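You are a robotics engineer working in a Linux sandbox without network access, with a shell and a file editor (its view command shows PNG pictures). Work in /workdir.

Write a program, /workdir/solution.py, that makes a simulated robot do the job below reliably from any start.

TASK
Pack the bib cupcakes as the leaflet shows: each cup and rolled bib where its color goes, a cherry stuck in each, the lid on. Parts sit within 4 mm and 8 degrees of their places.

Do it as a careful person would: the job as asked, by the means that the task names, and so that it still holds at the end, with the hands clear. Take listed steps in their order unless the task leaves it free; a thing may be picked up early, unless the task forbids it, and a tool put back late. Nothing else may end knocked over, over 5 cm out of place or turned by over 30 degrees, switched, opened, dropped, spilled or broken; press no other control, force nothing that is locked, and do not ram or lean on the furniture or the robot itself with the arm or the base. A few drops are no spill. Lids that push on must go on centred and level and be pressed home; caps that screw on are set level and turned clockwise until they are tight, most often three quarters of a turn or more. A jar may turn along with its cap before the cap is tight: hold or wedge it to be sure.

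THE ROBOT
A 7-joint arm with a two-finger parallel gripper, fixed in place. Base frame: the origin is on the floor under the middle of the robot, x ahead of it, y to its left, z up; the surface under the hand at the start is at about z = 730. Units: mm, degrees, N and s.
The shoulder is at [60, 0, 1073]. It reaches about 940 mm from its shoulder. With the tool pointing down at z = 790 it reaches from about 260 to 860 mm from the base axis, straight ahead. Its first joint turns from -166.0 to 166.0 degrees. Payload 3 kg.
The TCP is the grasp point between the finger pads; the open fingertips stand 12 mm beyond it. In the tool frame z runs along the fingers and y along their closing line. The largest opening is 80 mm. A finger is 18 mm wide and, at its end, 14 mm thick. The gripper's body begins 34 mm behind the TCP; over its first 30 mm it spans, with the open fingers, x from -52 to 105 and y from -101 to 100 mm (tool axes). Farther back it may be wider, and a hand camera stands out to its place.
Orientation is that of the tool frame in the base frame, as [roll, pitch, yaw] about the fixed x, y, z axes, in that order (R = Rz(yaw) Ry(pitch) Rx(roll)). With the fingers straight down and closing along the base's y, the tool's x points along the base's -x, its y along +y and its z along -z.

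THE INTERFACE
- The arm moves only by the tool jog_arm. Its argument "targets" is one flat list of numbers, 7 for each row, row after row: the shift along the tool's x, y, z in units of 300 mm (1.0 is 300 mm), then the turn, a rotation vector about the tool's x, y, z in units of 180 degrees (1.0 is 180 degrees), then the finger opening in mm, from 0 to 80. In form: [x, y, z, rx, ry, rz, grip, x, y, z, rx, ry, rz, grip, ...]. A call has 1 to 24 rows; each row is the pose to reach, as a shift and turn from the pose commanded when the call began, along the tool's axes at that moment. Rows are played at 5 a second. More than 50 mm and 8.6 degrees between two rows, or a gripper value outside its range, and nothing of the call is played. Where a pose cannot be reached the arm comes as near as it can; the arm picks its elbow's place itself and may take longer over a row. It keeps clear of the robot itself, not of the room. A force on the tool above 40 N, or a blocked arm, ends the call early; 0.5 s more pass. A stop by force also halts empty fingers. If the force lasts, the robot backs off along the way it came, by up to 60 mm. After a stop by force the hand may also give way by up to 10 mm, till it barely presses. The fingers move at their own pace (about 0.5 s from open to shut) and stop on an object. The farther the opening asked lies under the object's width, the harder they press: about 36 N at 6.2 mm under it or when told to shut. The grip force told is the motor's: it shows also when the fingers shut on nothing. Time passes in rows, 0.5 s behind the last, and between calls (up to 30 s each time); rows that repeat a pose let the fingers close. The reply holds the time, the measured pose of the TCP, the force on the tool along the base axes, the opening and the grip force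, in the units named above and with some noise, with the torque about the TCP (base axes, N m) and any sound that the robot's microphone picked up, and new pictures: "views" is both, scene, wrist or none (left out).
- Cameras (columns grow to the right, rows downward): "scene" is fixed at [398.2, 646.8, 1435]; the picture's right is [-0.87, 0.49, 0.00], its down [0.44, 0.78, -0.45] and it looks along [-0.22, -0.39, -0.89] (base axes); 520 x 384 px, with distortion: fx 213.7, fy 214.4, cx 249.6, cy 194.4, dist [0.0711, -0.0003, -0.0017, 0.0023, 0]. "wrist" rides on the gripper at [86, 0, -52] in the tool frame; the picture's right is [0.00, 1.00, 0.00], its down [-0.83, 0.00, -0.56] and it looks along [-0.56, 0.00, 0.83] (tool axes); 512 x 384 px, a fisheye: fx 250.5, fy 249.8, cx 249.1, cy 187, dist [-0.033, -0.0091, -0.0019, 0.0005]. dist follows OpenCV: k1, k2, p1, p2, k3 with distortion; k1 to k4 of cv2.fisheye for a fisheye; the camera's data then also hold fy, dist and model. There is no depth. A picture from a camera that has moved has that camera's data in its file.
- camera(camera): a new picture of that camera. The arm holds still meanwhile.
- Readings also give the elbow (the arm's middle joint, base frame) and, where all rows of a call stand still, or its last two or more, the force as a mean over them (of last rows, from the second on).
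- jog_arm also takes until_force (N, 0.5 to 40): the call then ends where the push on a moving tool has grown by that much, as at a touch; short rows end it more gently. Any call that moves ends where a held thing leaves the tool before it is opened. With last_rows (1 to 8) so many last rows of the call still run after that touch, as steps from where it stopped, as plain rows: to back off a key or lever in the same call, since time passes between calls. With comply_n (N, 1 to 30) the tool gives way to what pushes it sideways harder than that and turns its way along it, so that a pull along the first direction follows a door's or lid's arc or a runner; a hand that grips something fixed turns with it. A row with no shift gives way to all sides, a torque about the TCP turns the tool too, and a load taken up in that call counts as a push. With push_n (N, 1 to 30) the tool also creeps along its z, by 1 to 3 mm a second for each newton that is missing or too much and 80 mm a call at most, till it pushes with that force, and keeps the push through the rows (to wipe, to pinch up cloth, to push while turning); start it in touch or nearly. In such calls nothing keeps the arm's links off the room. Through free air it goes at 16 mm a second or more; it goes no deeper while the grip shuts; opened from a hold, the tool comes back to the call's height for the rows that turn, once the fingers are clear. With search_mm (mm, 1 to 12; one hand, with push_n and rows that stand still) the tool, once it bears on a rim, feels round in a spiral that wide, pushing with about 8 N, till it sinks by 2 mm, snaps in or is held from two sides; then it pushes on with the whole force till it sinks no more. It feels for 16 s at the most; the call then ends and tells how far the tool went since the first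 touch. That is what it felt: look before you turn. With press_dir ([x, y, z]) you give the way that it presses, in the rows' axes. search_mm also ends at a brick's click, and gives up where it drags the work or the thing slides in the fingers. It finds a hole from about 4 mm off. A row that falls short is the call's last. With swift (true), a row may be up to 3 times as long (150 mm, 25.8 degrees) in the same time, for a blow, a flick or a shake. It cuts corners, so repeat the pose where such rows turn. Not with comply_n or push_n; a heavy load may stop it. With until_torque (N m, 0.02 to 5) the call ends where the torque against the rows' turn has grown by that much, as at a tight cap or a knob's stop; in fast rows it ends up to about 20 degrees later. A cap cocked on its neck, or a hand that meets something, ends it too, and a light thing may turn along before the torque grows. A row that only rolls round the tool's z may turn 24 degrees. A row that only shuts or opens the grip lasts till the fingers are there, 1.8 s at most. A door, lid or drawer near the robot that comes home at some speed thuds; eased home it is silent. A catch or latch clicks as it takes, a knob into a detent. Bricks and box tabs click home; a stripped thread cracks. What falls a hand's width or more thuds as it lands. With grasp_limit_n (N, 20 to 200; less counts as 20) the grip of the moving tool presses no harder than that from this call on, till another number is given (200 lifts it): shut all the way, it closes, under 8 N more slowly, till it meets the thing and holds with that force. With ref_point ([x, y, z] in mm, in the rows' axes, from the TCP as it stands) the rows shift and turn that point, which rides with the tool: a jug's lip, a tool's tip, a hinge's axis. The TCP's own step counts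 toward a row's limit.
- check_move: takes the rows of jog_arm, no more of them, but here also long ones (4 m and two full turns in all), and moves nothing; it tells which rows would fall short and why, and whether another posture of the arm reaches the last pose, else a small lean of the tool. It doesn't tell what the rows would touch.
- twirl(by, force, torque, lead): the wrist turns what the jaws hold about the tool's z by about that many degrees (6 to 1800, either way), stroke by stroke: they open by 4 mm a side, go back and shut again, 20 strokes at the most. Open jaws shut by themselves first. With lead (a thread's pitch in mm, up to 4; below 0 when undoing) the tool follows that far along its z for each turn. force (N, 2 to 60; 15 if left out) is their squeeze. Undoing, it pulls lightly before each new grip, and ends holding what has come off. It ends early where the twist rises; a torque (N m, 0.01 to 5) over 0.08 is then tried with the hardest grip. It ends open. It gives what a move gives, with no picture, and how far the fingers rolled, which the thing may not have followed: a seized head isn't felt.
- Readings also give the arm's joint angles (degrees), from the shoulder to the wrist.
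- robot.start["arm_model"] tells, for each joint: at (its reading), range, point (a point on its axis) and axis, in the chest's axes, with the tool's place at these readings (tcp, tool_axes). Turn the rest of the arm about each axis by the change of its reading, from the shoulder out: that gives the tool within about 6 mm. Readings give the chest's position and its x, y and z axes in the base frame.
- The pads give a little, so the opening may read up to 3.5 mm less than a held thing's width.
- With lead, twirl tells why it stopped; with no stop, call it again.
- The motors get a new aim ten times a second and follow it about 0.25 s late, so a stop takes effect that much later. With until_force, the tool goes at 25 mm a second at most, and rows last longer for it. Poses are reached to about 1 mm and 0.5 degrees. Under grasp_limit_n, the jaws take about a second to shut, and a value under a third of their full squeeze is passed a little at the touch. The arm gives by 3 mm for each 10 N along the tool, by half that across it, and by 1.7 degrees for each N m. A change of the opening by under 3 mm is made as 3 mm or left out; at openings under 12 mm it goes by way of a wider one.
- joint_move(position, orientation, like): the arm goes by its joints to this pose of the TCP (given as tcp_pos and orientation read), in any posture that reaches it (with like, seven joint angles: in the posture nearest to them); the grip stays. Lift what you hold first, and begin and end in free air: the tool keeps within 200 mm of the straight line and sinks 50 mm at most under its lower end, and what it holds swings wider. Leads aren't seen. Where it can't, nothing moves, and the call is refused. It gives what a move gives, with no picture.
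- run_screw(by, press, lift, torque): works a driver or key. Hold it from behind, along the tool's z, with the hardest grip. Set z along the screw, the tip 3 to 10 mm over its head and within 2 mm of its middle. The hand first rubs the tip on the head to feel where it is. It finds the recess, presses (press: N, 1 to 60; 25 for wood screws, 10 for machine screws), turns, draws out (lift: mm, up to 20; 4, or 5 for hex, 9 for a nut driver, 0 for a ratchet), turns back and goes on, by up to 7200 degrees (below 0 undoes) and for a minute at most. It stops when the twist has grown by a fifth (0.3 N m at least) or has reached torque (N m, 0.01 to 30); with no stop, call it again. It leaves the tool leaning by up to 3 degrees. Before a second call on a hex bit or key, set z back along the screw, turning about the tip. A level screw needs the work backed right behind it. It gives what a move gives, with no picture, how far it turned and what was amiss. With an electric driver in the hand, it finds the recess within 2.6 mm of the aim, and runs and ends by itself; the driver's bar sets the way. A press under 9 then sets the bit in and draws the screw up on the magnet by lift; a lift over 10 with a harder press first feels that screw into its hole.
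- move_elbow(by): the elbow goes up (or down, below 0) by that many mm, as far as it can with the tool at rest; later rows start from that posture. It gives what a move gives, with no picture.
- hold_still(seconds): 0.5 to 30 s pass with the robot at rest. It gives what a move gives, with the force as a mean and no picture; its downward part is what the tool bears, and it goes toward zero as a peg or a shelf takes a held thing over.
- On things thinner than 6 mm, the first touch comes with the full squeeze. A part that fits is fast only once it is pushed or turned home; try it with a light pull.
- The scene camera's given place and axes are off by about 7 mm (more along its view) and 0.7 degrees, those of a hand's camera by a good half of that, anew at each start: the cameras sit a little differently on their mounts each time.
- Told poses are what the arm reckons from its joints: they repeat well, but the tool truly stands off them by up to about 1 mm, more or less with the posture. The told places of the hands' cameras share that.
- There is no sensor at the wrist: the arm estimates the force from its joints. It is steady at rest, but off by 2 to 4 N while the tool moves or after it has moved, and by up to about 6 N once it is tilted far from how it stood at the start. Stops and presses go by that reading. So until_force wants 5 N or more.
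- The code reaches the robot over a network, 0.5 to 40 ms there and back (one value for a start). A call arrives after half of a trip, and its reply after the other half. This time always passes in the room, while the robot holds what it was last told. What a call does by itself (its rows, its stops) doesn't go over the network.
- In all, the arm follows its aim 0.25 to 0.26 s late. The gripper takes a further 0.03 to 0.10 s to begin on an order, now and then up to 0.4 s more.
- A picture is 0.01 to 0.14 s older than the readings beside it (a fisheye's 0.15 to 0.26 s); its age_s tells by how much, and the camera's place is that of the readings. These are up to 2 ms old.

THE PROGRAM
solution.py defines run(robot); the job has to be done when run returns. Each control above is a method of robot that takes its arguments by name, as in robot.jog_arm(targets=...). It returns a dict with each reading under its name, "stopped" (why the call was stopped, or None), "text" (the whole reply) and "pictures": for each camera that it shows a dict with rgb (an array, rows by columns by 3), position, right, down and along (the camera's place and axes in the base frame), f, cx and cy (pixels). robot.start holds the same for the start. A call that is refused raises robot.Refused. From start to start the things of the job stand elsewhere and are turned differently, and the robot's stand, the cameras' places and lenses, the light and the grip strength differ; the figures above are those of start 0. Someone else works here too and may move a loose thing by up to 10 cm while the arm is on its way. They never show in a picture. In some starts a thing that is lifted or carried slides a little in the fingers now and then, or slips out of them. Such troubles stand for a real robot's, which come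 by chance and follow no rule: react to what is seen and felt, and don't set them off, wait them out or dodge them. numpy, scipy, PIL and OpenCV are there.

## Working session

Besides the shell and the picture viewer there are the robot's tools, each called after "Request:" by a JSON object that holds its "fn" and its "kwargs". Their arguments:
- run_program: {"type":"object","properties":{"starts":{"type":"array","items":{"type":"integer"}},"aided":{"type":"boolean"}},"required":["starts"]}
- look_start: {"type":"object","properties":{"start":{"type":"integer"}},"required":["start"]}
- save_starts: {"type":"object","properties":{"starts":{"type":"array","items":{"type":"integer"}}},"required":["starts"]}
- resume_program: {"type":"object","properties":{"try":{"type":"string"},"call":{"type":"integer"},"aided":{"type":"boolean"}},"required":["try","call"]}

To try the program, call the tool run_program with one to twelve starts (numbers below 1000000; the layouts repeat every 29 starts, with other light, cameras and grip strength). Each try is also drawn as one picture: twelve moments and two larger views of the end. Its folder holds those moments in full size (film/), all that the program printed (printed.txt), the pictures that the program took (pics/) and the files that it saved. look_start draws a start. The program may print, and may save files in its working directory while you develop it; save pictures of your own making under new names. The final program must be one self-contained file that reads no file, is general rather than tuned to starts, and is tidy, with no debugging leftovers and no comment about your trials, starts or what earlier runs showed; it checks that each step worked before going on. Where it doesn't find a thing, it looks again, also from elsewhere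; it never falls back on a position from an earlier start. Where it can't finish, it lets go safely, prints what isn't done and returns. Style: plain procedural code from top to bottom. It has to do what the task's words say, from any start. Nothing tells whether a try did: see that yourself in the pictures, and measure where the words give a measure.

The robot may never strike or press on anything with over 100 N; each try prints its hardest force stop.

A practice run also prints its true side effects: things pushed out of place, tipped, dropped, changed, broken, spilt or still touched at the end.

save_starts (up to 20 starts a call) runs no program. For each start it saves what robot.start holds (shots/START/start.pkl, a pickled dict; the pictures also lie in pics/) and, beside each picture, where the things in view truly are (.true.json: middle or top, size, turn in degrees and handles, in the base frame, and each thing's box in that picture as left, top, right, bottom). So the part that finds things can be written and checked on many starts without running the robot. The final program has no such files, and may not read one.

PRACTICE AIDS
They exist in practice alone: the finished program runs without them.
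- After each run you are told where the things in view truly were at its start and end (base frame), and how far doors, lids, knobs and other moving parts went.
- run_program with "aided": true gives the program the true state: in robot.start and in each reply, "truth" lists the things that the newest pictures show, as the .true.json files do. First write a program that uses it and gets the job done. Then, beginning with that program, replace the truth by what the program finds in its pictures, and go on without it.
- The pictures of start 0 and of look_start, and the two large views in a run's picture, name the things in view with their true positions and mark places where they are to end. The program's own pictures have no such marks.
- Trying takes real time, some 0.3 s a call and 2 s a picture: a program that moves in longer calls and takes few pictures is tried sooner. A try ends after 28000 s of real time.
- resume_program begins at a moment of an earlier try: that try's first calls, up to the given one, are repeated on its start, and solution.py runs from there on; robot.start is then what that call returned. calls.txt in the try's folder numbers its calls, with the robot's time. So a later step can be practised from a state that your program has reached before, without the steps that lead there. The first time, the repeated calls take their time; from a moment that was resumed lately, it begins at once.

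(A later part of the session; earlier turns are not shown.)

```bash
cd /workdir; cat src/a_head.py src/b_move.py
```

```text
"""Pack the bib cupcakes: insert, four cups, four rolled bibs, four cherries, lid.

Units are mm, degrees and N. A tool pose is [x, y, z, heading, tilt, roll]. A thing is a dict with its
kind, its colour, its place p and its axes R. The place is the middle of its foot (of the ball, for a cherry).
"""
import itertools

import cv2
import numpy as np
from scipy.spatial.transform import Rotation

# The leaflet's plan, seen from the heart on the box: place in the box (x right, y back), cup, bib.
PLAN = [((-40.5, -40.5), "brown", "green"), ((40.5, -40.5), "white", "blue"),
        ((-40.5, 40.5), "white", "pink"), ((40.5, 40.5), "brown", "yellow")]

TABLE = 730.0
TRAY_FLOOR = TABLE + 5
BOX_FLOOR = 4.0         # heights above the foot of the box
BOX_SHOULDER = 22.0
BOX_TOP = 36.0
PLATE = 20.0            # top of the insert's plate above its foot
BALL = 8.8              # radius of a cherry
STICK = 34.3            # from the middle of the ball to the tip of the stick
HOLDERS = [(x, 135.5) for x in (-87, -29, 29, 87)]      # the cherries' blocks on the tray
ROUND = ("cup", "bib", "cherry")

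UP = np.array([0.0, 0.0, 1.0])
FLIP = np.diag([-1.0, 1.0, -1.0])

S = {}                  # what the program knows at the moment


class Trouble(Exception):
    """A step did not work out."""


# ---------------------------------------------------------------- geometry

def turn(vector):
    return Rotation.from_rotvec(vector, degrees=True).as_matrix()


def rz(angle):
    c, s = np.cos(np.radians(angle)), np.sin(np.radians(angle))
    return np.array([[c, -s, 0], [s, c, 0], [0, 0, 1]])


def way(angle):
    return rz(angle)[:, 0]


def bearing(v):
    return np.degrees(np.arctan2(v[1], v[0]))


def wrap(angle, period=360):
    return (angle + period / 2) % period - period / 2


def size(v):
    return np.linalg.norm(v, axis=-1)


def unit(v):
    return v / (size(v)[..., None] + 1e-12)


def between(a, b):
    return np.degrees(np.arccos(np.clip(unit(a) @ unit(b), -1, 1)))


def align(a, b):
    """The shortest turn that takes direction a to direction b."""
    axis = np.cross(a, b)
    return turn(between(a, b) * (unit(axis) if size(axis) > 1e-9 else way(bearing(a) + 90)))


def grid(*values):
    return np.array(list(itertools.product(*values)), float)


def make(kind, p, R=np.eye(3), colour=None):
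    return {"kind": kind, "colour": colour, "p": np.array(p, float), "R": np.array(R, float)}


def world(thing, points):
    return np.asarray(points, float) @ thing["R"].T + thing["p"]


def local(thing, points):
    return (np.asarray(points, float) - thing["p"]) @ thing["R"]


def lean(thing):
    return between(thing["R"][:, 2], UP)


def yaw(thing):
    return bearing(thing["R"][:, 0])


def name(thing):
    return " ".join(filter(None, [thing["colour"] if thing["kind"] in ("cup", "bib") else None, thing["kind"]]))


def axes(pose):
    """The tool's axes. The camera trails the heading; a positive tilt points the fingers along it."""
    return rz(pose[3]) @ turn([pose[5], -pose[4], 0]) @ FLIP


def pose_of(p, R, near=None):
    """The pose of a tool frame, with the heading wound to where the last joint has room."""
    near = bearing(p) + 45 if near is None else near
    q = Rotation.from_matrix(R @ FLIP).as_quat()
    heading = near + wrap(2 * np.degrees(np.arctan2(q[2], q[3])) - near)
    swing = Rotation.from_matrix(rz(-heading) @ R @ FLIP).as_rotvec(degrees=True)
    return np.r_[p, heading, -swing[1], swing[0]]


def aimed(p, heading, tilt=0.0, roll=0.0):
    return pose_of(p, axes([0, 0, 0, heading, tilt, roll]))


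def shifted(pose, by):
    return pose + np.r_[by, 0, 0, 0]


def tool_at(pose):
    return make("tool", pose[:3], axes(pose))


def inside(frame, thing):
    """A copy of a thing in the frame of another."""
    return dict(thing, p=local(frame, thing["p"]), R=frame["R"].T @ thing["R"])


def outside(frame, thing):
    """A copy in the base frame of a thing that is given in the frame of another."""
    return dict(thing, p=world(frame, thing["p"]), R=frame["R"] @ thing["R"])


# ---------------------------------------------------------------- the arm and the room it needs

# Least room to the joints' limits, least bend of the elbow and of the wrist: from easy postures to tight ones.
EASE = [(5, 34, 14), (4, 31, 4), (3, 28, -20)]


def arm(joints):
    """Place, axes and Jacobian of the tool at these joint angles."""
    model = S["arm"]
    R, shift, lines, points = np.eye(3), np.zeros(3), [], []
    for axis, cross, point, angle in zip(model["axis"], model["cross"], model["point"],
                                         np.radians(joints - model["at"])):
        lines.append(R @ axis)
        points.append(R @ point + shift)
        r = np.eye(3) + np.sin(angle) * cross + (1 - np.cos(angle)) * cross @ cross
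        shift, R = shift + R @ (point - r @ point), R @ r
    p, lines = R @ model["tcp"] + shift, np.array(lines)
    return p, R @ model["tool"], np.vstack([np.cross(lines, p - np.array(points)).T, 200 * lines.T])


def posture(joints):
    low, high = S["arm"]["range"].T
    return np.array([np.minimum(joints - low, high - joints).min(), joints[3], joints[5]])


def follow(joints, poses, ease):
    """The joint angles after following the poses; None if the arm gets tighter on the way than ease allows."""
    least = np.minimum(ease, posture(joints) - 3)
    for pose in poses:
        goal = axes(pose)
        for _ in range(6):
            p, R, J = arm(joints)
            miss = np.r_[pose[:3] - p, 200 * Rotation.from_matrix(goal @ R.T).as_rotvec()]
            if size(miss) < 1:
                break
            joints = joints + np.degrees(J.T @ np.linalg.solve(J @ J.T + 25 * np.eye(6), miss))
        if size(miss) >= 1 or (posture(joints) < least).any():
            return None
    return joints if (posture(joints) >= ease).all() else None


def hand_points(opening):
    """Points on the hand in the tool frame, a margin round each, and which of them are on the fingers."""
    body = [grid([-20, 0, 20], range(-100, 101, 10), [-34]), grid([-30, 30], range(-100, 101, 25), [-64, -100]),
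            grid([-52, -36], [-21, 0, 21], [-37, -75])]
    body += [grid([x], [-18, 0, 18], [z]) for x, z in ((100, -42), (110, -56), (115, -72), (86, -48), (72, -55), (45, -62))]
    fingers = []
    for z, inner, outer in (12.3, 0, 14.2), (3, 0, 14.2), (-6, 0, 15), (-20, 4, 26), (-30, 8, 34):
        y = opening / 2 + np.linspace(inner, outer, 4)
        fingers.append(grid([-9, -3, 3, 9], np.r_[y, -y], [z]))
    body, fingers = np.vstack(body), np.vstack(fingers)
    margin = np.r_[np.zeros(len(fingers)), np.full(len(body), 4), 60, 65, 80]
    return np.vstack([fingers, body, grid([0], [0], [-120, -170, -220])]), margin, margin == 0


def frame_of(half_x, half_y, thick, height):
    return [((s * (half_x - thick / 2), 0, height / 2), (thick / 2, half_y, height / 2)) for s in (-1, 1)] + \
           [((0, s * (half_y - thick / 2), height / 2), (half_x, thick / 2, height / 2)) for s in (-1, 1)]


# The solids of each kind: middle and half sizes of a block, or middle, radius and half height of a cylinder.
SOLIDS = {
    "box": frame_of(84.5, 84.5, 6.1, BOX_SHOULDER) + frame_of(81, 81, 2.6, BOX_TOP),
    "insert": [((0, 0, 10), (77.2, 77.2, 10)), ((0, 0, 34), (12, 1, 14))],
    "lid": [((0, 0, 39), (84.5, 84.5, 39)), ((0, 0, 87), (8, 8, 9)), ((0, 0, 82), (33, 7, 4)),
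            ((0, 0, 82), (7, 33, 4))],
    "cup": [((0, 0, 28.5), (27.5, 9.5)), ((0, 0, 9.5), (24.5, 9.5))],
    "bib": [((0, 0, 24), (24, 24)), ((0, 0, 52), (17, 4))],
    "cherry": [((0, 0, 0), (BALL, BALL)), ((0, 0, -STICK / 2), (2, STICK / 2))],
    "tray": [((x, y, 12), (11, 11, 7)) for x, y in HOLDERS] + frame_of(130, 185, 5, 13),
    "leaflet": [((0, 155, -40), (213, 160, 43))],
}


def distance(thing, points):
    """Distance of each point from a thing; below 0 inside it."""
    points, nearest = local(thing, points), np.inf
    for middle, half in SOLIDS[thing["kind"]]:
        d = points - middle
        if len(half) == 2:
            d = np.stack([size(d[..., :2]), d[..., 2]], -1)
        d = abs(d) - half
        nearest = np.minimum(nearest, size(np.maximum(d, 0)) + np.minimum(d.max(-1), 0))
    return nearest


def corners(thing):
    """Points spread over the outside of a thing, in its own frame."""
    points = []
    for middle, half in SOLIDS[thing["kind"]]:
        if len(half) == 2:
            points += [middle + way(a) * half[0] + UP * z for a in range(0, 360, 30) for z in (-half[1], half[1])]
        else:
            points += list(middle + grid(*(np.linspace(-1, 1, 2 + int(h / 10)) for h in half[:2]), [-1, 1]) * half)
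    return np.array(points)


def clearance(poses, opening, skip=None, load=None):
    """The least room, up to 30 mm, that the hand has at these poses, with a load given in the tool frame."""
    points, margin, fingers = hand_points(opening)
    if load is not None:
        extra = world(load, corners(load))
        points, margin, fingers = np.vstack([points, extra]), np.pad(margin, (0, len(extra))), np.pad(fingers, (0, len(extra)))
    points = np.vstack([points @ axes(pose).T + pose[:3] for pose in poses])
    margin, fingers = np.tile(margin, len(poses)), np.tile(fingers, len(poses))
    room = min(30, (points[:, 2] - margin - TRAY_FLOOR)[~fingers].min())
    for thing in S["things"]:
        shell = world(thing, corners(thing))
        near = ((points > shell.min(0) - 30 - margin[:, None]) & (points < shell.max(0) + 30 + margin[:, None])).all(1)
        if thing is not skip and near.any():
            room = min(room, (distance(thing, points[near]) - margin[near]).min())
    return room


def steps(start, stops, length=45.0):
    """Rows of poses from the start through the stops."""
    rows = []
    for stop in stops:
        d = stop - start
        count = int(np.ceil(max(size(d[:3]) / length, (abs(d[3]) + size(d[4:])) / 8, 1e-3)))
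        rows += [start + d * (i + 1) / count for i in range(count)]
        start = stop
    return rows


def route(start, joints, goal, opening, load, ease, then=()):
    """Stops of a free way to the goal, and the joint angles at the end of the poses that follow it; or None."""
    need = min(12, clearance([start], opening, load=load) - 1, clearance([goal], opening, load=load) - 1)
    for rise in 0, 40, 110:
        top = max(start[2], goal[2]) + rise
        up, over = (np.r_[pose[:2], top, pose[3:]] for pose in (start, goal))
        middle = (up + over) / 2 * [1, 1, 1, 1, 0, 0]
        reach = np.clip(min(size(up[:2]), size(over[:2])), 480, 620)
        near = [np.r_[unit(pose[:2]) * reach, pose[2:4], 0, 0] for pose in (up, over)]
        for stops in [up, over, goal], [up, middle, over, goal], [up, *near, over, goal]:
            end = follow(joints, steps(start, stops + list(then)), ease)
            if end is not None and clearance(steps(start, stops, 20), opening, load=load) >= need:
                return stops, end
    return None


def within_reach(poses, ease):
    """A quick test: whether the arm, coming from an easy posture, can follow these poses."""
    home = aimed(way(bearing(poses[0])) * 560 + UP * 950, poses[0][3])
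    joints = np.array([bearing(home), 5, 0, 125, 0, 45, bearing(home) - home[3]], float)
    return follow(joints, steps(home, poses, 90), ease) is not None


# ---------------------------------------------------------------- moving

def note(reply):
    """Take over the readings of a reply."""
    R = Rotation.from_euler("xyz", reply["orientation"], degrees=True).as_matrix()
    S["joints"] = np.array(reply["joint angles"], float)
    near = S["pose"][3] if "pose" in S else S["joints"][0] + S["joints"][2] - S["joints"][6]
    S["pose"] = pose_of(np.array(reply["tcp_pos"], float), R, near)
    S["width"], S["force"] = reply["gripper_width"], np.array(reply["wrist_force"], float)
    return reply


def play(stops, length=45.0, **options):
    """Move through the stops. Returns why the arm stopped early, or None."""
    rows = steps(S["pose"], stops, length)
    while rows:
        part, rows = rows[:23], rows[23:]
        p, R, targets = S["pose"][:3], axes(S["pose"]), []
        for pose in part + part[-1:]:
            twist = Rotation.from_matrix(R.T @ axes(pose)).as_rotvec() / np.pi
            targets += [*(R.T @ (pose[:3] - p) / 300), *twist, S["opening"]]
        reply = S["robot"].jog_arm(targets=[float(t) for t in targets], **options)
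        S["pose"] = part[-1] if not reply["stopped"] else min(part, key=lambda r: size(r[:3] - reply["tcp_pos"]))
        if note(reply)["stopped"]:
            return reply["stopped"]
    return None


def set_grip(opening, **options):
    S["opening"] = float(opening)
    note(S["robot"].jog_arm(targets=[0, 0, 0, 0, 0, 0, S["opening"]] * 3, **options))


def move(stops):
    """Move through free air."""
    why = play(stops, 45 if S["load"] is None else 30)
    if why:
        raise Trouble("the arm stopped: %s" % why)


def travel(goals, then=()):
    """Go to the first of the goals to which there is a free way, and from which the given poses can follow."""
    span = S["opening"] if S["load"] is None else S["width"]
    for ease in EASE:
        for goal in goals:
            if clearance([goal], span, load=S["load"]) > 2 and within_reach([goal, *then], ease):
                found = route(S["pose"], S["joints"], goal, span, S["load"], ease, then)
                if found:
                    move(found[0])
                    return True
    return False


def begin(robot):
    model, chest = robot.start["arm_model"], np.array(robot.start["chest position"])
    S.clear()
    S.update(robot=robot, things=[], load=None, opening=80.0, lens=np.zeros(6), calibrated=False)
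    S["arm"] = {"at": np.array(model["at"]), "range": np.array(model["range"]), "axis": np.array(model["axis"]),
                "cross": [np.cross(np.eye(3), axis) for axis in model["axis"]],
                "point": model["point"] + chest, "tcp": model["tcp"] + chest, "tool": np.array(model["tool_axes"]).T}
    note(robot.start)
```

```bash
cd /workdir; cat src/c_see.py
```

```text
# ---------------------------------------------------------------- pictures

# Colours against the white table, as log(red / green) and log(blue / green): the pale and the strong end of each,
# the spread round that line, and the range of log brightness.
COLOURS = {
    "white": ((0.0, 0.0), (0.02, -0.02), 0.03, (-1.5, 1)), "slate": ((-0.035, 0.09), (-0.055, 0.125), 0.027, (-2, 0)),
    "blue": ((-0.15, 0.2), (-0.27, 0.33), 0.04, (-2, 0)), "green": ((-0.22, -0.09), (-0.35, -0.15), 0.05, (-2, 0)),
    "mint": ((-0.09, -0.03), (-0.14, -0.05), 0.03, (-2, 0)), "yellow": ((0.1, -0.46), (0.22, -0.85), 0.05, (-2, 0.2)),
    "pink": ((0.22, 0.05), (0.48, 0.03), 0.05, (-1.6, 0.2)), "red": ((0.75, 0.15), (1.3, 0.25), 0.13, (-2.5, 0)),
    "brown": ((0.13, -0.03), (0.42, -0.29), 0.055, (-4, -1.3)), "wood": ((0.13, -0.19), (0.2, -0.34), 0.04, (-1.2, 0.2)),
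}


def lens_of(view):
    """Place and axes of the camera, with the measured error of its mount."""
    return view["p"] + view["R"] @ S["lens"][:3], view["R"] @ turn(S["lens"][3:])


def bend(view, angle):
    k = view["dist"]
    return angle * (1 + k[0] * angle ** 2 + k[1] * angle ** 4 + k[2] * angle ** 6 + k[3] * angle ** 8)


def project(view, points):
    p, R = lens_of(view)
    q = (points - p) @ R
    out = size(q[..., :2]) + 1e-9
    return view["c"] + view["f"] * q[..., :2] * (bend(view, np.minimum(np.arctan2(out, q[..., 2]), 1.5)) / out)[..., None]


def ray(view, pixel):
    q = (np.asarray(pixel, float) - view["c"]) / view["f"]
    angles = np.linspace(0, 1.5, 600)
    angle = np.interp(size(q), bend(view, angles), angles)
    return lens_of(view)[1] @ np.r_[unit(q) * np.sin(angle), np.cos(angle)]


def sample(image, pixels):
    """Values of an image at these places; 0 outside of it."""
    flat = pixels.reshape(-1, 2).astype(np.float32)
    padded = np.zeros((-(-max(len(flat), 1) // 512) * 512, 2), np.float32)
    padded[:len(flat)] = flat
    values = cv2.remap(image, padded.reshape(-1, 512, 2), None, cv2.INTER_LINEAR)
    return values.reshape(-1, *image.shape[2:])[:len(flat)].reshape(pixels.shape[:-1] + image.shape[2:])


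def open_part(view):
    """The part of the picture that the hand does not cover."""
    height, width = view["rgb"].shape[:2]
    mask = np.zeros((height, width), np.uint8)
    cv2.circle(mask, (width // 2, height // 2), width // 2 - 6, 1, -1)
    mask[[0, 1, -2, -1]] = 0
    y = np.linspace(-110, 110, 23)
    body = project(view, world(view["tool"], np.c_[0 * y + 23, y, 0 * y - 33]))
    cv2.fillPoly(mask, [np.vstack([body, [[body[-1, 0], 999], [body[0, 0], 999]]]).round().astype(np.int32)], 0)
    pad = 1.0 if S["calibrated"] else 6.0
    outline = [(12.3, 0, 14.2), (-6, 0, 15), (-20, 2, 28), (-36, 2, 40)]
    for side in -1, 1:
        for pair in zip(outline, outline[1:]):
            points = np.vstack([grid([-9 - pad, 9 + pad], side * (view["width"] / 2 + np.array([inner - pad, outer + pad])),
                                     [z + pad]) for z, inner, outer in pair])
            hull = cv2.convexHull(project(view, world(view["tool"], points)).round().astype(np.int32))
            cv2.fillConvexPoly(mask, hull, 0)
    return mask.astype(np.float32)


def view_of(picture):
    view = {"rgb": cv2.GaussianBlur(picture["rgb"].astype(np.float32), (0, 0), 0.7),
            "p": np.array(picture["position"]), "R": np.array([picture[k] for k in ("right", "down", "along")]).T,
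            "f": np.array([picture["f"], picture["fy"]]), "c": np.array([picture["cx"], picture["cy"]]),
            "dist": picture["dist"], "tool": tool_at(S["pose"]), "width": S["width"]}
    view["open"] = open_part(view)
    return view


def cover(view, points, grow=3):
    """Leave the part of the picture that these points span out of account."""
    hull = cv2.convexHull(project(view, points).round().astype(np.int32))
    cv2.fillConvexPoly(view["open"], hull, 0)
    cv2.polylines(view["open"], [hull], True, 0, 2 * grow)


def look():
    return view_of(S["robot"].camera(camera="wrist")["pictures"]["wrist"])


def tones(rgb):
    log = np.log(rgb + 6)
    return np.stack([log[..., 0] - log[..., 1], log[..., 2] - log[..., 1], np.log(rgb.mean(-1) + 6)], -1)


def balance(views):
    """Take the bright table as white."""
    pixels = np.vstack([view["rgb"][view["open"] > 0] for view in views])
    bright = pixels[pixels.mean(1) >= np.percentile(pixels.mean(1), 60)]
    unclipped = bright[bright.max(1) <= max(245, np.percentile(bright.max(1), 20))]
    S["white"] = np.r_[np.median(tones(unclipped), 0)[:2], np.median(tones(bright)[:, 2])].astype(np.float32)


def shade(view, colour):
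    """How much each pixel looks like a colour, from 0 to 1. "light" is the log brightness, "busy" marks its edges."""
    if "light" not in view:
        tone, odds = tones(cv2.GaussianBlur(view["rgb"], (0, 0), 0.6)) - S["white"], {}
        for key, (pale, strong, spread, (dark, bright)) in COLOURS.items():
            d, span = tone[..., :2] - np.float32(pale), np.float32(strong) - np.float32(pale)
            off = size(d - np.clip(d @ span / (span @ span), 0, 1)[..., None] * span) / spread
            off = np.hypot(off, (tone[..., 2] - np.clip(tone[..., 2], dark, bright)) / 0.15)
            odds[key] = np.exp(-0.5 * off ** 1.5)
        total = sum(odds.values()) + 0.01
        view.update({key: value / total for key, value in odds.items()}, light=np.log(view["rgb"].mean(-1) + 6))
        view["busy"] = np.minimum(np.hypot(*np.gradient(tone[..., 2])) / 0.04, 1)
        view["rosy"], view["warm"] = view["red"] + view["pink"], np.ascontiguousarray(tone[..., 0])
    return view[colour]


# ---------------------------------------------------------------- fitting the edges of a thing

PROFILES = {"cup": [(21, 0), (27.3, 38)], "bib": [(14, 0), (17.4, 4), (23.9, 42), (23, 47), (19, 52), (12, 55), (5, 56)],
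            "cherry": [(8.5 * np.cos(a), 8.5 * np.sin(a)) for a in np.radians(np.arange(-85, 90, 10))]}


def line(a, b, outward, colour, count):
    """Edge points from a to b: places, directions along and across the edge, and the colour on the inner side."""
    a, b = np.array(a, float), np.array(b, float)
    points = a + (b - a) * ((np.arange(count) + 0.5) / count)[:, None]
    return points, np.tile(unit(b - a), (count, 1)), np.tile(np.array(outward, float), (count, 1)), colour


def ring(middle, radius, sign, colour, count):
    across = np.array([way(a) for a in np.arange(count) * 360 / count])
    return middle + radius * across, np.cross(UP, across), sign * across, colour


def four_times(parts):
    return [(*(a @ rz(angle).T for a in part[:3]), part[3]) for angle in range(0, 360, 90) for part in parts]


def silhouette(kind, eye, colour, count):
    points = np.vstack([ring(UP * z, r, 1, colour, 48)[0] for r, z in PROFILES[kind]])
    middle = points.mean(0)
    q = (points - eye) @ align(UP, middle - eye)
    hull = points[cv2.convexHull((100 * q[:, :2] / q[:, 2:]).astype(np.float32), returnPoints=False)[:, 0]]
    hull = np.vstack([hull, hull[:1]])
    run = np.r_[0, np.cumsum(size(np.diff(unit(hull - eye), axis=0)))]
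    points = np.stack([np.interp(np.arange(count) * run[-1] / count, run, hull[:, i]) for i in range(3)], -1)
    rays = unit(points - eye)
    along = unit(np.roll(rays, 1, 0) - np.roll(rays, -1, 0))
    across = np.cross(along, rays)
    return points, along, across * np.sign((across * (points - middle)).sum()), colour


def edges(thing, eye):
    """The edges of a thing in its own frame, as seen from a place in that frame."""
    kind = thing["kind"]
    if kind == "tool":
        return [line((9, s * 48.9, -4), (9, s * 48.9, 8), (0, -s, 0), "light", 12) for s in (-1, 1)] + \
               [line((9, s * 41, 9.1), (9, s * 48, 9.1), (0, 0, -1), "light", 12) for s in (-1, 1)]
    if kind == "insert":
        return four_times([line((-74, -77.2, PLATE), (74, -77.2, PLATE), (0, -1, 0), "yellow", 30),
                           ring(np.array([40.5, 40.5, PLATE]), 26.1, -1, "yellow", 40)])
    if kind == "box":
        return four_times([line((-76, -77.9, BOX_TOP), (76, -77.9, BOX_TOP), (0, 1, 0), "light", 24),
                           line((-79, -81, BOX_TOP), (79, -81, BOX_TOP), (0, -1, 0), "light", 24),
                           line((-82, -84.5, 0), (82, -84.5, 0), (0, -1, -1), "pink", 24)])
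    if kind == "tray":
        sides = four_times([line((-9, -11, 0), (9, -11, 0), (0, -1, 0), "wood", 6)])
        return [(points + (x, y, 19), *rest) for x, y in HOLDERS for points, *rest in sides]
    if kind == "lid":
        return four_times([line((s * 5.9, -40, 78), (s * 5.9, -82, 78), (s, 0, 0), "red", 16) for s in (-1, 1)]
                          + [line((s * 5.9, -84, 6), (s * 5.9, -84, 66), (s, 0, 0), "warm", 8) for s in (-1, 1)])
    parts = [silhouette(kind, eye, thing["colour"], 36 if kind == "cherry" else 90)]
    if kind == "cherry":
        side = unit(np.cross(UP, eye))
        parts += [line(s * side * 1.55 - UP * (BALL + 2), s * side * 1.55 - UP * (STICK - 1), s * side, "wood", 12)
                  for s in (-1, 1)]
    return parts


def hidden(thing, points, eye, inset):
    """Which points a thing hides from the eye."""
    start, step = local(thing, points), (eye - points) @ thing["R"] + 1e-9
    covered = np.zeros(len(points), bool)
    for middle, half in SOLIDS[thing["kind"]]:
        o, half = start - middle, np.array(half) - inset
        if len(half) == 2:
            a, b, c = (step[:, :2] ** 2).sum(1), (o * step)[:, :2].sum(1), (o[:, :2] ** 2).sum(1) - half[0] ** 2
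            root = np.sqrt(np.maximum(b * b - a * c, 0))
            one = np.c_[(-b - root) / a, (-half[1] - o[:, 2]) / step[:, 2]]
            two = np.c_[(-b + root) / a, (half[1] - o[:, 2]) / step[:, 2]]
        else:
            one, two = (-half - o) / step, (half - o) / step
        covered |= np.maximum(np.minimum(one, two).max(1), 0) < np.minimum(np.maximum(one, two).min(1), 1)
    return covered


def in_sight(view, points, thing=None):
    eye = lens_of(view)[0]
    seen = sample(view["open"], project(view, points)) > 0.99
    for other in S["things"]:
        if other is not thing and other["kind"] not in ("lid", "leaflet") and seen.any():
            seen &= ~hidden(other, points + 1.5 * unit(eye - points), eye, 0.0)
    return seen


def find_edges(view, thing, reach):
    """Search across each visible edge point. Gives points, image normals, pixel offsets (nan for none), pixels per mm."""
    eye = lens_of(view)[0]
    parts = edges(thing, local(thing, eye))
    points = world(thing, np.vstack([part[0] for part in parts]))
    along, across = (np.vstack([part[i] for part in parts]) @ thing["R"].T for i in (1, 2))
    colours = np.concatenate([[part[3]] * len(part[0]) for part in parts])
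    own = thing is view["tool"]
    seen = in_sight(view, points, thing) | own
    if thing["kind"] in ("box", "insert"):
        seen &= ~hidden(thing, points, eye, 0.3)
    if thing["kind"] in ("insert", "tray"):
        seen &= (across * unit(eye - points)).sum(1) < 0.1
    if thing["kind"] == "cherry":
        seen &= (colours == "red") | (size(np.cross(thing["p"] - points, unit(eye - points))) > BALL + 0.5)
    points, along, across, colours = points[seen], along[seen], across[seen], colours[seen]
    pixels = project(view, points)
    normal = unit(project(view, points + 0.1 * along) - pixels)[:, ::-1] * [1, -1]
    normal *= np.sign((normal * (project(view, points + 0.1 * across) - pixels)).sum(1))[:, None]
    scale = view["f"][0] / size(points - eye)
    if not len(points):
        return points, normal, scale, scale
    limit = np.maximum(reach * scale, 1.6)
    s = np.arange(-int(2 * limit.max()) - 6, int(2 * limit.max()) + 7) / 2
    where = pixels[:, None] + normal[:, None] * s[:, None]
    free = (sample(view["open"], where) > 0.99) | own
    rgb = sample(view["rgb"], where)
    change = size(np.roll(rgb, 1, 1) - np.roll(rgb, -1, 1))
    match = np.zeros(change.shape)
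    for colour in set(colours):
        value = sample(shade(view, colour), where[colours == colour])
        if colour in ("light", "warm"):
            match[colours == colour] = np.clip(12 * (np.roll(value, 2, 1) - np.roll(value, -2, 1)), 0, 1)
        else:
            match[colours == colour] = np.roll(value, 4, 1) - np.roll(value, -4, 1)
    before, after = np.roll(change, 1, 1), np.roll(change, -1, 1)
    good = (change >= before) & (change >= after) & (change > 3) & (match > 0.3) & (abs(s) <= limit[:, None]) \
        & np.roll(free, 3, 1) & np.roll(free, -3, 1)
    score = good * match * np.sqrt(change) * (1.3 - abs(s) / limit[:, None])
    best = np.arange(len(points)), score.argmax(1)
    offset = s[best[1]] + 0.25 * (before - after)[best] / np.minimum((before + after - 2 * change)[best], -1e-6)
    return points, normal, np.where(score[best] > 0, offset, np.nan), scale


def fit(thing, views, spread, reach=8.0, frame=None, lens=False, pads=False):
    """Move a thing until its edges match the pictures. Returns the share of the visible edge points that match.

    spread is how far it may be off along and about the axes of the frame, by default level ones through its place.
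    With lens, the camera's mount is fitted too; with pads, the open fingers help with that.
    """
    prior = 1 / np.r_[spread, [8, 8, 8, 1, 1, 1] if lens else []] ** 2
    total, share = np.zeros(len(prior)), 0.0
    for near in np.geomspace(reach, 1.2, 7).tolist() + [1.2] * 2:
        rows, misses, weights, matched = [], [], [], []
        pivot, R = (frame["p"], frame["R"]) if frame else (thing["p"], np.eye(3))
        for view, shape in [(v, thing) for v in views] + [(v, v["tool"]) for v in views if pads]:
            points, normal, offset, scale = find_edges(view, shape, near)
            matched += list(abs(offset) < np.maximum(1.0 * scale, 0.8))
            points, normal, offset, scale = (a[np.isfinite(offset)] for a in (points, normal, offset, scale))
            pixels, columns = project(view, points), []
            for step in list(R.T) + [np.cross(axis, points - pivot) * np.pi / 180 for axis in R.T]:
                columns.append(project(view, points + 0.01 * step * (shape is thing)) - pixels)
            for step in np.eye(6) if lens else []:
                S["lens"] += 0.01 * step
                columns.append(project(view, points) - pixels)
                S["lens"] -= 0.01 * step
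            rows.append((np.array(columns) * normal).sum(-1).T * 100)
            misses.append(offset)
            weights.append((1 if shape is thing else 3) / (1 + (offset / np.maximum(0.35 * near * scale, 0.5)) ** 2))
        rows, misses, weights = np.vstack(rows), np.concatenate(misses), np.concatenate(weights)
        if len(misses) < 8:
            return 0.0
        change = np.linalg.solve(rows.T * weights @ rows + np.diag(prior), rows.T * weights @ misses - prior * total)
        total += change
        thing["p"] = pivot + R @ change[:3] + turn(R @ change[3:6]) @ (thing["p"] - pivot)
        thing["R"] = turn(R @ change[3:6]) @ thing["R"]
        if lens:
            S["lens"] += change[6:]
        share = np.sum(matched) / max(len(matched), 20)
    return share


# ---------------------------------------------------------------- searching for things

def probes(thing):
    """Where a thing shows which colour: colour, weight and points, each from the thing's place."""
    kind = thing["kind"]
    if kind == "leaflet":
        def face(x, up):
            return grid(x, up, [0]) @ thing["R"].T
        return [("rosy", 0.5, face(range(107, 190, 10), [73])), ("rosy", 0.4, face([147], [35, 55, 91, 111])),
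                ("rosy", -0.6, face([125, 170], [55, 91])), ("rosy", 0.2, face([-50, 49], [91])),
                ("yellow", 0.5, face([-75, -52, -30], [212])), ("busy", 0.2, face([-160, -140], [55, 73]))]
    if kind == "tray":
        inner, outer = (np.vstack([grid([-x, x], range(-160, 161, 40), [10]), grid(range(-100, 101, 40), [-y, y], [10])])
                        for x, y in ((124, 179), (138, 193)))
        return [("slate", 1, inner), ("slate", -0.7, outer), ("slate", 0.5, grid([-60, 0, 60], [-120, -40, 40, 100], [10])),
                ("wood", 0.6, np.vstack([grid([x - 5, x + 5], [y - 5, y + 5], [15]) for x, y in HOLDERS]))]
    if kind in ("box", "insert", "lid"):
        side = np.linspace(-70, 70, 8)
        parts = {"box": [("pink", 1.2, grid(side, [84], [11])), ("pink", -1.2, grid(side, [104], [11])),
                         ("pink", -1.2, grid([0, 40], [40], [11])), ("busy", 0.6, grid(side, [79.5], [BOX_TOP]))],
                 "insert": [("yellow", 1, np.vstack([grid(side, [72], [PLATE]), grid([0], [25, 50], [PLATE])])),
                            ("yellow", -1, grid([30, 50], [30, 50], [PLATE])),
                            ("yellow", -0.5, grid(side, [88], [PLATE]))],
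                 "lid": [("red", 1, grid([0], range(10, 81, 10), [78])), ("red", 0.3, grid([0], [85], [30, 60])),
                         ("red", -1, grid([-18, 18], [45, 70], [78]))]}[kind]
        return [(colour, weight, np.vstack([points @ rz(a).T for a in range(0, 360, 90)]))
                for colour, weight, points in parts]
    pitch = 4 if kind == "cherry" else 9
    shape = make(kind, [0, 0, 0], thing["R"])
    height = 0 if kind == "cherry" else world(shape, corners(shape))[:, 2].mean().round()
    flat = grid(pitch * np.arange(-9, 10), pitch * np.arange(-9, 10), [height])
    solid = np.vstack([flat + UP * z for z in ((-12, 0, 12) if pitch == 9 else (0,))])
    gap = distance(shape, flat)
    parts = [(thing["colour"], 1, solid[distance(shape, solid) < -2.5]),
             (thing["colour"], -1, flat[(gap > 0.8 * pitch) & (gap < 1.8 * pitch)])]
    if thing["colour"] == "white":
        parts.append(("busy", 0.5, world(shape, ring(UP * 38, 26.5, 1, None, 16)[0]).round() // 6 * 6 + 3))
    return parts


def search(model, views, extent, yaws=(0,), count=1, apart=30):
    """The best places for a thing within an extent of its place, at its height, with their scores."""
    pitch = 2.0 if model["kind"] == "cherry" else 3.0
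    parts = probes(model)
    own = yaw(model) if model["kind"] in ("box", "insert", "lid", "tray") else 0
    margin = int(max(size(part[2][:, :2]).max() for part in parts) / pitch) + 2
    inner = int(extent / pitch)
    ticks = pitch * np.arange(-inner - margin, inner + margin + 1)
    plane = np.stack([*np.meshgrid(ticks, ticks, indexing="ij"), np.zeros((len(ticks),) * 2)], -1) + model["p"]
    scores = np.zeros((len(yaws), 2 * inner + 1, 2 * inner + 1), np.float32)
    for z in {z for part in parts for z in part[2][:, 2]}:
        pixels = [project(view, plane + UP * z) for view in views]
        weights = [sample(view["open"], q) * (300 / size(plane - view["p"])) ** 3 for view, q in zip(views, pixels)]
        for colour, weight, points in parts:
            if z in points[:, 2]:
                seen = sum(w * sample(shade(view, colour), q) for view, q, w in zip(views, pixels, weights))
                seen = cv2.GaussianBlur((seen / (sum(weights) + 1e-3)).astype(np.float32), (0, 0), 0.8)
                seen *= weight / len(points)
                for score, angle in zip(scores, yaws):
                    for i, j in (points[points[:, 2] == z] @ rz(own + angle).T / pitch).round().astype(int)[:, :2] + margin:
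                        score += seen[i:i + len(score), j:j + len(score)]
    plane, best, found = plane[margin:-margin, margin:-margin], scores.max(0), []
    for _ in range(count):
        i, j = np.unravel_index(best.argmax(), best.shape)
        found.append(dict(model, p=plane[i, j], R=rz(yaws[scores[:, i, j].argmax()]) @ model["R"], score=best[i, j]))
        best[size(plane - plane[i, j]) < apart] = -9
    return found
```

```bash
cd /workdir; cat src/d_find.py
```

```text
# ---------------------------------------------------------------- reading the pictures

LYING = [rz(angle) @ turn([0, 12, 0])[:, 0] for angle in range(0, 360, 4)]      # ways of a stick that rests on its tip


def heart_marks(box, view):
    """For each wall that the picture shows well, by its quarter turns from the front: how clear a heart is on it."""
    marks, eye = {}, lens_of(view)[0]
    for quarter in range(4):
        wall = dict(box, R=box["R"] @ rz(90 * quarter))
        strip = world(wall, grid(range(-70, 71, 2), [-84.5], [8, 11, 14]))
        middle = world(wall, [0, -84.5, 11])
        if size(np.diff(project(view, np.array([middle - UP * 11, middle + UP * 11])), axis=0))[0] > 9 \
                and local(wall, eye)[1] < -110 and in_sight(view, strip, box).mean() > 0.95:
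            warm = sample(shade(view, "warm"), project(view, strip)).reshape(-1, 3).mean(1)
            marks[quarter] = np.convolve(warm[30:41], np.ones(4) / 4, "valid").max() - np.median(warm)
    return marks


def legs_mark(insert, views):
    """Above 0 if the insert's folded legs, and so its tab, run along its x axis; below 0 if across."""
    total = weights = 1e-9
    for view, quarter in itertools.product(views, range(4)):
        side = dict(insert, R=insert["R"] @ rz(90 * quarter))
        points = world(side, grid(range(-50, 51, 5), [-77.2], [8]))
        seen = in_sight(view, points, insert) & (local(side, lens_of(view)[0])[1] < -77)
        high = size(project(view, points + UP * 10) - project(view, points))
        weight = seen * np.maximum(high - 1.2, 0)
        total += (-1) ** quarter * weight @ (2 * sample(shade(view, "yellow"), project(view, points)) - 1)
        weights += weight.sum()
    return total / weights


def showing(thing, views):
    """The share of a cup, bib or cherry that shows its colour where it is thought to be; None if it is out of sight."""
    spread = grid([-1, 0, 1], [-1, 0, 1], [0])
    points = world(thing, {"cup": spread * 12 + UP * 36, "bib": spread * 10 + UP * 48, "cherry": spread * 3}[thing["kind"]])
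    values = np.concatenate([sample(shade(view, thing["colour"]), project(view, points))[in_sight(view, points, thing)]
                             for view in views])
    return values.mean() if len(values) > 4 else None


def aim_stick(cherry, views, directions):
    """Turn a cherry so that its stick points in that one of the directions where the pictures show it."""
    def mark(direction):
        points, total = cherry["p"] + np.arange(12, 32)[:, None] * direction, 0
        for view in views:
            side = 4.5 * unit(np.cross(direction, lens_of(view)[0] - cherry["p"]))
            on, left, right = (sample(shade(view, "wood"), project(view, points + s * side)) for s in (0, 1, -1))
            total += ((on - np.maximum(left, right)) * sample(view["open"], project(view, points))).mean()
        return total / len(views)
    best = max(directions, key=mark)
    cherry["R"] = align(-UP, best)
    return mark(best)


def floor_at(p):
    """Height of the surface that a loose thing at this place rests on."""
    return TRAY_FLOOR if (abs(local(S["tray"], p)[:2]) < [130, 185]).all() else TABLE


def refit(thing, views, reach=8.0):
    """Fit a thing that rests where it is thought to, within what its support allows."""
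    spread = {"box": [9, 9, 0.01, 0.01, 0.01, 5], "tray": [5, 5, 0.01, 0.01, 0.01, 3], "insert": [9, 9, 1, 1, 1, 5],
              "lid": [9, 9, 0.2, 0.2, 0.2, 5], "cherry": [5, 5, 0.01, 3, 3, 3]}.get(thing["kind"], [9, 9, 0.01, 0.01, 0.01, 0.01])
    return fit(thing, views, spread, reach)


def find_upright(kind, colour, count, views, middle, extent):
    """The standing cups or bibs of a colour that the pictures show outside the box."""
    found = []
    for thing in search(make(kind, np.r_[middle[:2], TRAY_FLOOR], colour=colour), views, extent, count=count + 3, apart=40):
        if thing["score"] > 0.4 and min(abs(local(S[key], thing["p"])[:2]).max() for key in ("box", "lid")) > 100:
            thing["p"][2] = floor_at(thing["p"])
            tries = [dict(thing, p=thing["p"] + shift) for shift in ([0, 0, 0], *(9 * way(a) for a in (0, 120, 240)))]
            for each in tries:
                each["share"] = refit(each, views, 12)
            thing = max(tries, key=lambda each: each["share"])
            if thing["share"] > 0.35 and all(size(thing["p"] - other["p"]) > 40 for other in found):
                found.append(thing)
    return sorted(found, key=lambda thing: -thing["score"] - thing["share"])[:count]


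def find_cherries(count, views, middle, extent):
    """The cherries that stand in their blocks or lie about, from pictures that were taken from different places."""
    found, views = [], [dict(view, open=view["open"].copy()) for view in views]
    for x, y in HOLDERS:
        cherry = search(make("cherry", world(S["tray"], [x, y, 39.5]), colour="red"), views, 5)[0]
        if min([1] + [s for s in (showing(cherry, [view]) for view in views) if s is not None]) > 0.5 and cherry["score"] > 0.5:
            found.append(cherry)
    for cherry in found:
        for view in views:
            cover(view, world(cherry, corners(cherry)[:24] * 0.8), 1)
    lying = search(make("cherry", np.r_[middle[:2], TRAY_FLOOR + BALL - 2], colour="red"), views, extent, count=12, apart=14)
    for cherry in lying:
        if cherry["score"] > 0.4 and all(distance(S[key], cherry["p"]) > 12 for key in ("box", "lid", "leaflet")):
            cherry["p"][2] = floor_at(cherry["p"]) + BALL
            refit(cherry, views, 5)
            aim_stick(cherry, views, LYING)
            found.append(cherry)
    return found[:count]


# ---------------------------------------------------------------- looking round

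def overlook(p, height, ahead=0.27, turns=(0, 35, -35, 70)):
    """Poses from which the camera sees a place well, the best first."""
    poses = [aimed(p, bearing(p) + angle, tilt) for angle in turns for tilt in (0, -10, 10, -20, 20, 30)]
    return [shifted(pose, axes(pose) @ [ahead * height, 0, -height]) for pose in poses]


def visit(poses):
    """A picture from the first of these poses that the arm gets to, as a list: empty if it gets to none."""
    if not travel(poses):
        return []
    view = look()
    if S["load"] is not None and S["load"]["kind"] != "lid":
        cover(view, world(outside(view["tool"], S["load"]), corners(S["load"])))
    return [view]


def keep(thing):
    """Enter the only thing of its kind."""
    S["things"] = [other for other in S["things"] if other["kind"] != thing["kind"]] + [thing]
    S[thing["kind"]] = thing


def forget(thing):
    S["things"] = [other for other in S["things"] if other is not thing]


def glance(angle):
    return visit([aimed(way(angle) * 450 + UP * 1060, angle)])


def find_large(kind, views):
    """The best match for the tray, insert, lid or leaflet round the box."""
    box = S["box"]["p"]
    if kind == "leaflet":
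        model = make(kind, box + way(bearing(box)) * 220, turn([58, 0, 0]))
        return search(model, views, 220, bearing(box) - 90 + np.arange(-45, 46, 3))[0]
    if kind == "tray":
        return search(make(kind, box), views, 500, range(0, 360, 4))[0]
    return search(make(kind, box + UP * 5), views, 560, range(0, 90, 4))[0]


def survey():
    """Look over the table from high up until the box and what stands round it are found."""
    start = bearing(S["pose"])
    angles, views, boxes, wanted = [], [], [], [start]
    while wanted and len(angles) < 10:
        angles.append(wanted[0])
        views += glance(wanted[0])
        balance(views)
        boxes += search(make("box", way(wanted[0]) * 650 + UP * TABLE), views[-1:], 520, range(0, 90, 5))
        box = max(boxes, key=lambda thing: thing["score"])
        wanted = [bearing(box["p"]) + angle for angle in (0, -27, 27) if box["score"] > 0.7]
        wanted += [start + angle for angle in (45, -45, 90, -90) if box["score"] < 0.85]
        wanted = [angle for angle in wanted if min(abs(angle - np.array(angles))) > 10]
    keep(search(make("box", box["p"]), views, 60, range(0, 90, 2))[0])
    for kind, least in ("tray", 1.0), ("insert", 0.5), ("lid", 0.45), ("leaflet", 0.85):
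        thing = find_large(kind, views)
        for angle in -50, 50, -75, 75:
            if thing["score"] < least:
                views += glance(bearing(box["p"]) + angle)
                thing = find_large(kind, views)
        if thing["score"] < least and kind != "leaflet":
            raise Trouble("the %s was not found" % kind)
        keep(thing)
    return views


def calibrate(far):
    """Measure how the hand's camera sits on its mount, from pictures of the insert from all round."""
    insert, near = S["insert"], []
    for angle, tilt in (-90, -25), (0, 0), (90, 0):
        heading = bearing(insert["p"]) + angle
        near += visit([aimed(insert["p"] + UP * up + way(heading) * tilt / 2.5, heading + more, tilt)
                       for more in (0, -20, 20) for up in (115, 140, 165)])
    fit(insert, far + near, [20, 20, 10, 3, 3, 10], 12, lens=True)
    share = fit(insert, far + near, [20, 20, 10, 3, 3, 10], 4, lens=True, pads=True)
    if share < 0.85 or len(near) < 2:
        S["lens"] = np.zeros(6)
        raise Trouble("the pictures of the insert do not agree")
    S["calibrated"] = True
    if legs_mark(insert, far + near) < 0:
        insert["R"] = insert["R"] @ rz(90)
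    for kind, turns in ("box", range(-6, 7)), ("tray", range(-6, 7)), ("lid", range(-6, 7)), ("leaflet", range(-6, 7, 2)):
        keep(search(S[kind], far, 25, turns)[0])


def move_box(box):
    """Enter the box's new place; what is packed goes with it."""
    for thing in S["things"]:
        if thing.get("packed"):
            thing.update(outside(box, inside(S["box"], thing)))
    S["box"].update(box)


def track_box(views, reach=6.0):
    """Measure the box again where it was. Returns whether it is there."""
    box = dict(S["box"])
    found = bool(views) and refit(box, views, reach) > 0.4
    if found:
        move_box(box)
    return found


def find_box():
    """Look for the box round its last place, from more and more sides."""
    old, views = dict(S["box"]), []
    for aside in 0, 170, -170:
        views += visit(overlook(old["p"] + way(bearing(old["p"]) + 90) * aside, 280))
        move_box(search(old, views, 160, range(-44, 45, 2))[0] if views else old)
        if S["box"].get("score", 0) > 0.7 and track_box(views):
            return
    move_box(old)
    raise Trouble("the box was not found")


def find_front():
    """Look at the walls of the box until the heart shows, and turn the box's frame to that wall."""
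    box, plain = S["box"], []
    for quarter in sorted(range(4), key=lambda q: abs(wrap(yaw(box) + 90 * q + 60 - bearing(box["p"])))):
        heading = yaw(box) + 90 * quarter + 90
        views = visit([aimed(box["p"] + UP * 120 - way(heading) * back, heading, tilt)
                       for back, tilt in ((70, 0), (70, -12), (55, -12), (55, -25), (30, -25))])
        if views and not track_box(views, 10):
            find_box()
            raise Trouble("the box has moved")
        mark = heart_marks(box, views[0]).get(quarter) if views else None
        if mark is not None and mark > 0.12:
            box["R"] = box["R"] @ rz(90 * quarter)
            return
        if mark is not None and mark < 0.05:
            plain.append(quarter)
    if len(plain) != 3:
        raise Trouble("the heart on the box was not found")
    box["R"] = box["R"] @ rz(90 * (6 - sum(plain)))


def missing(kind, colour):
    """How many things of a kind and colour are not packed yet."""
    total = {"cup": 2, "bib": 1, "cherry": 4}[kind]
    return total - sum(bool(t.get("packed")) and (t["kind"], t["colour"]) == (kind, colour) for t in S["things"])


def read_tray(kind, colour):
    """Look over the tray afresh and enter what is on it. Returns the loose things of one kind and colour."""
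    views = []
    for angle, ahead, height in (0, 0.27, 225), (70, 0.1, 215), (-45, 0.27, 260), (140, 0.2, 300):
        views += visit(overlook(S["tray"]["p"] + UP * 5, height, ahead, [angle, angle * 0.7 + 15]))
        if len(views) < (2 if kind == "cherry" else 1):
            continue
        tray = search(S["tray"], views, 130, range(-30, 31, 2))[0]
        if tray["score"] > 1 and refit(tray, views) > 0.3:
            keep(tray)
        S["things"] = [thing for thing in S["things"] if thing["kind"] not in ROUND or thing.get("packed")]
        middle, complete = S["tray"]["p"], True
        for sort in [("bib", bib) for _, _, bib in PLAN] + [("cup", "brown"), ("cup", "white")]:
            found = find_upright(*sort, missing(*sort), views, middle, 290) if missing(*sort) else []
            complete &= len(found) == missing(*sort)
            S["things"] += found
        if kind == "cherry":
            S["things"] += find_cherries(missing(kind, colour), views, middle, 290)
        else:
            S["things"] += [make("cherry", world(S["tray"], [x, y, 39.5]), colour="red") for x, y in HOLDERS]
        found = [t for t in S["things"] if (t["kind"], t["colour"]) == (kind, colour) and not t.get("packed")]
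        if found and (complete or len(views) > 1):
            return found
    raise Trouble("no %s %s was found" % (colour, kind))
```

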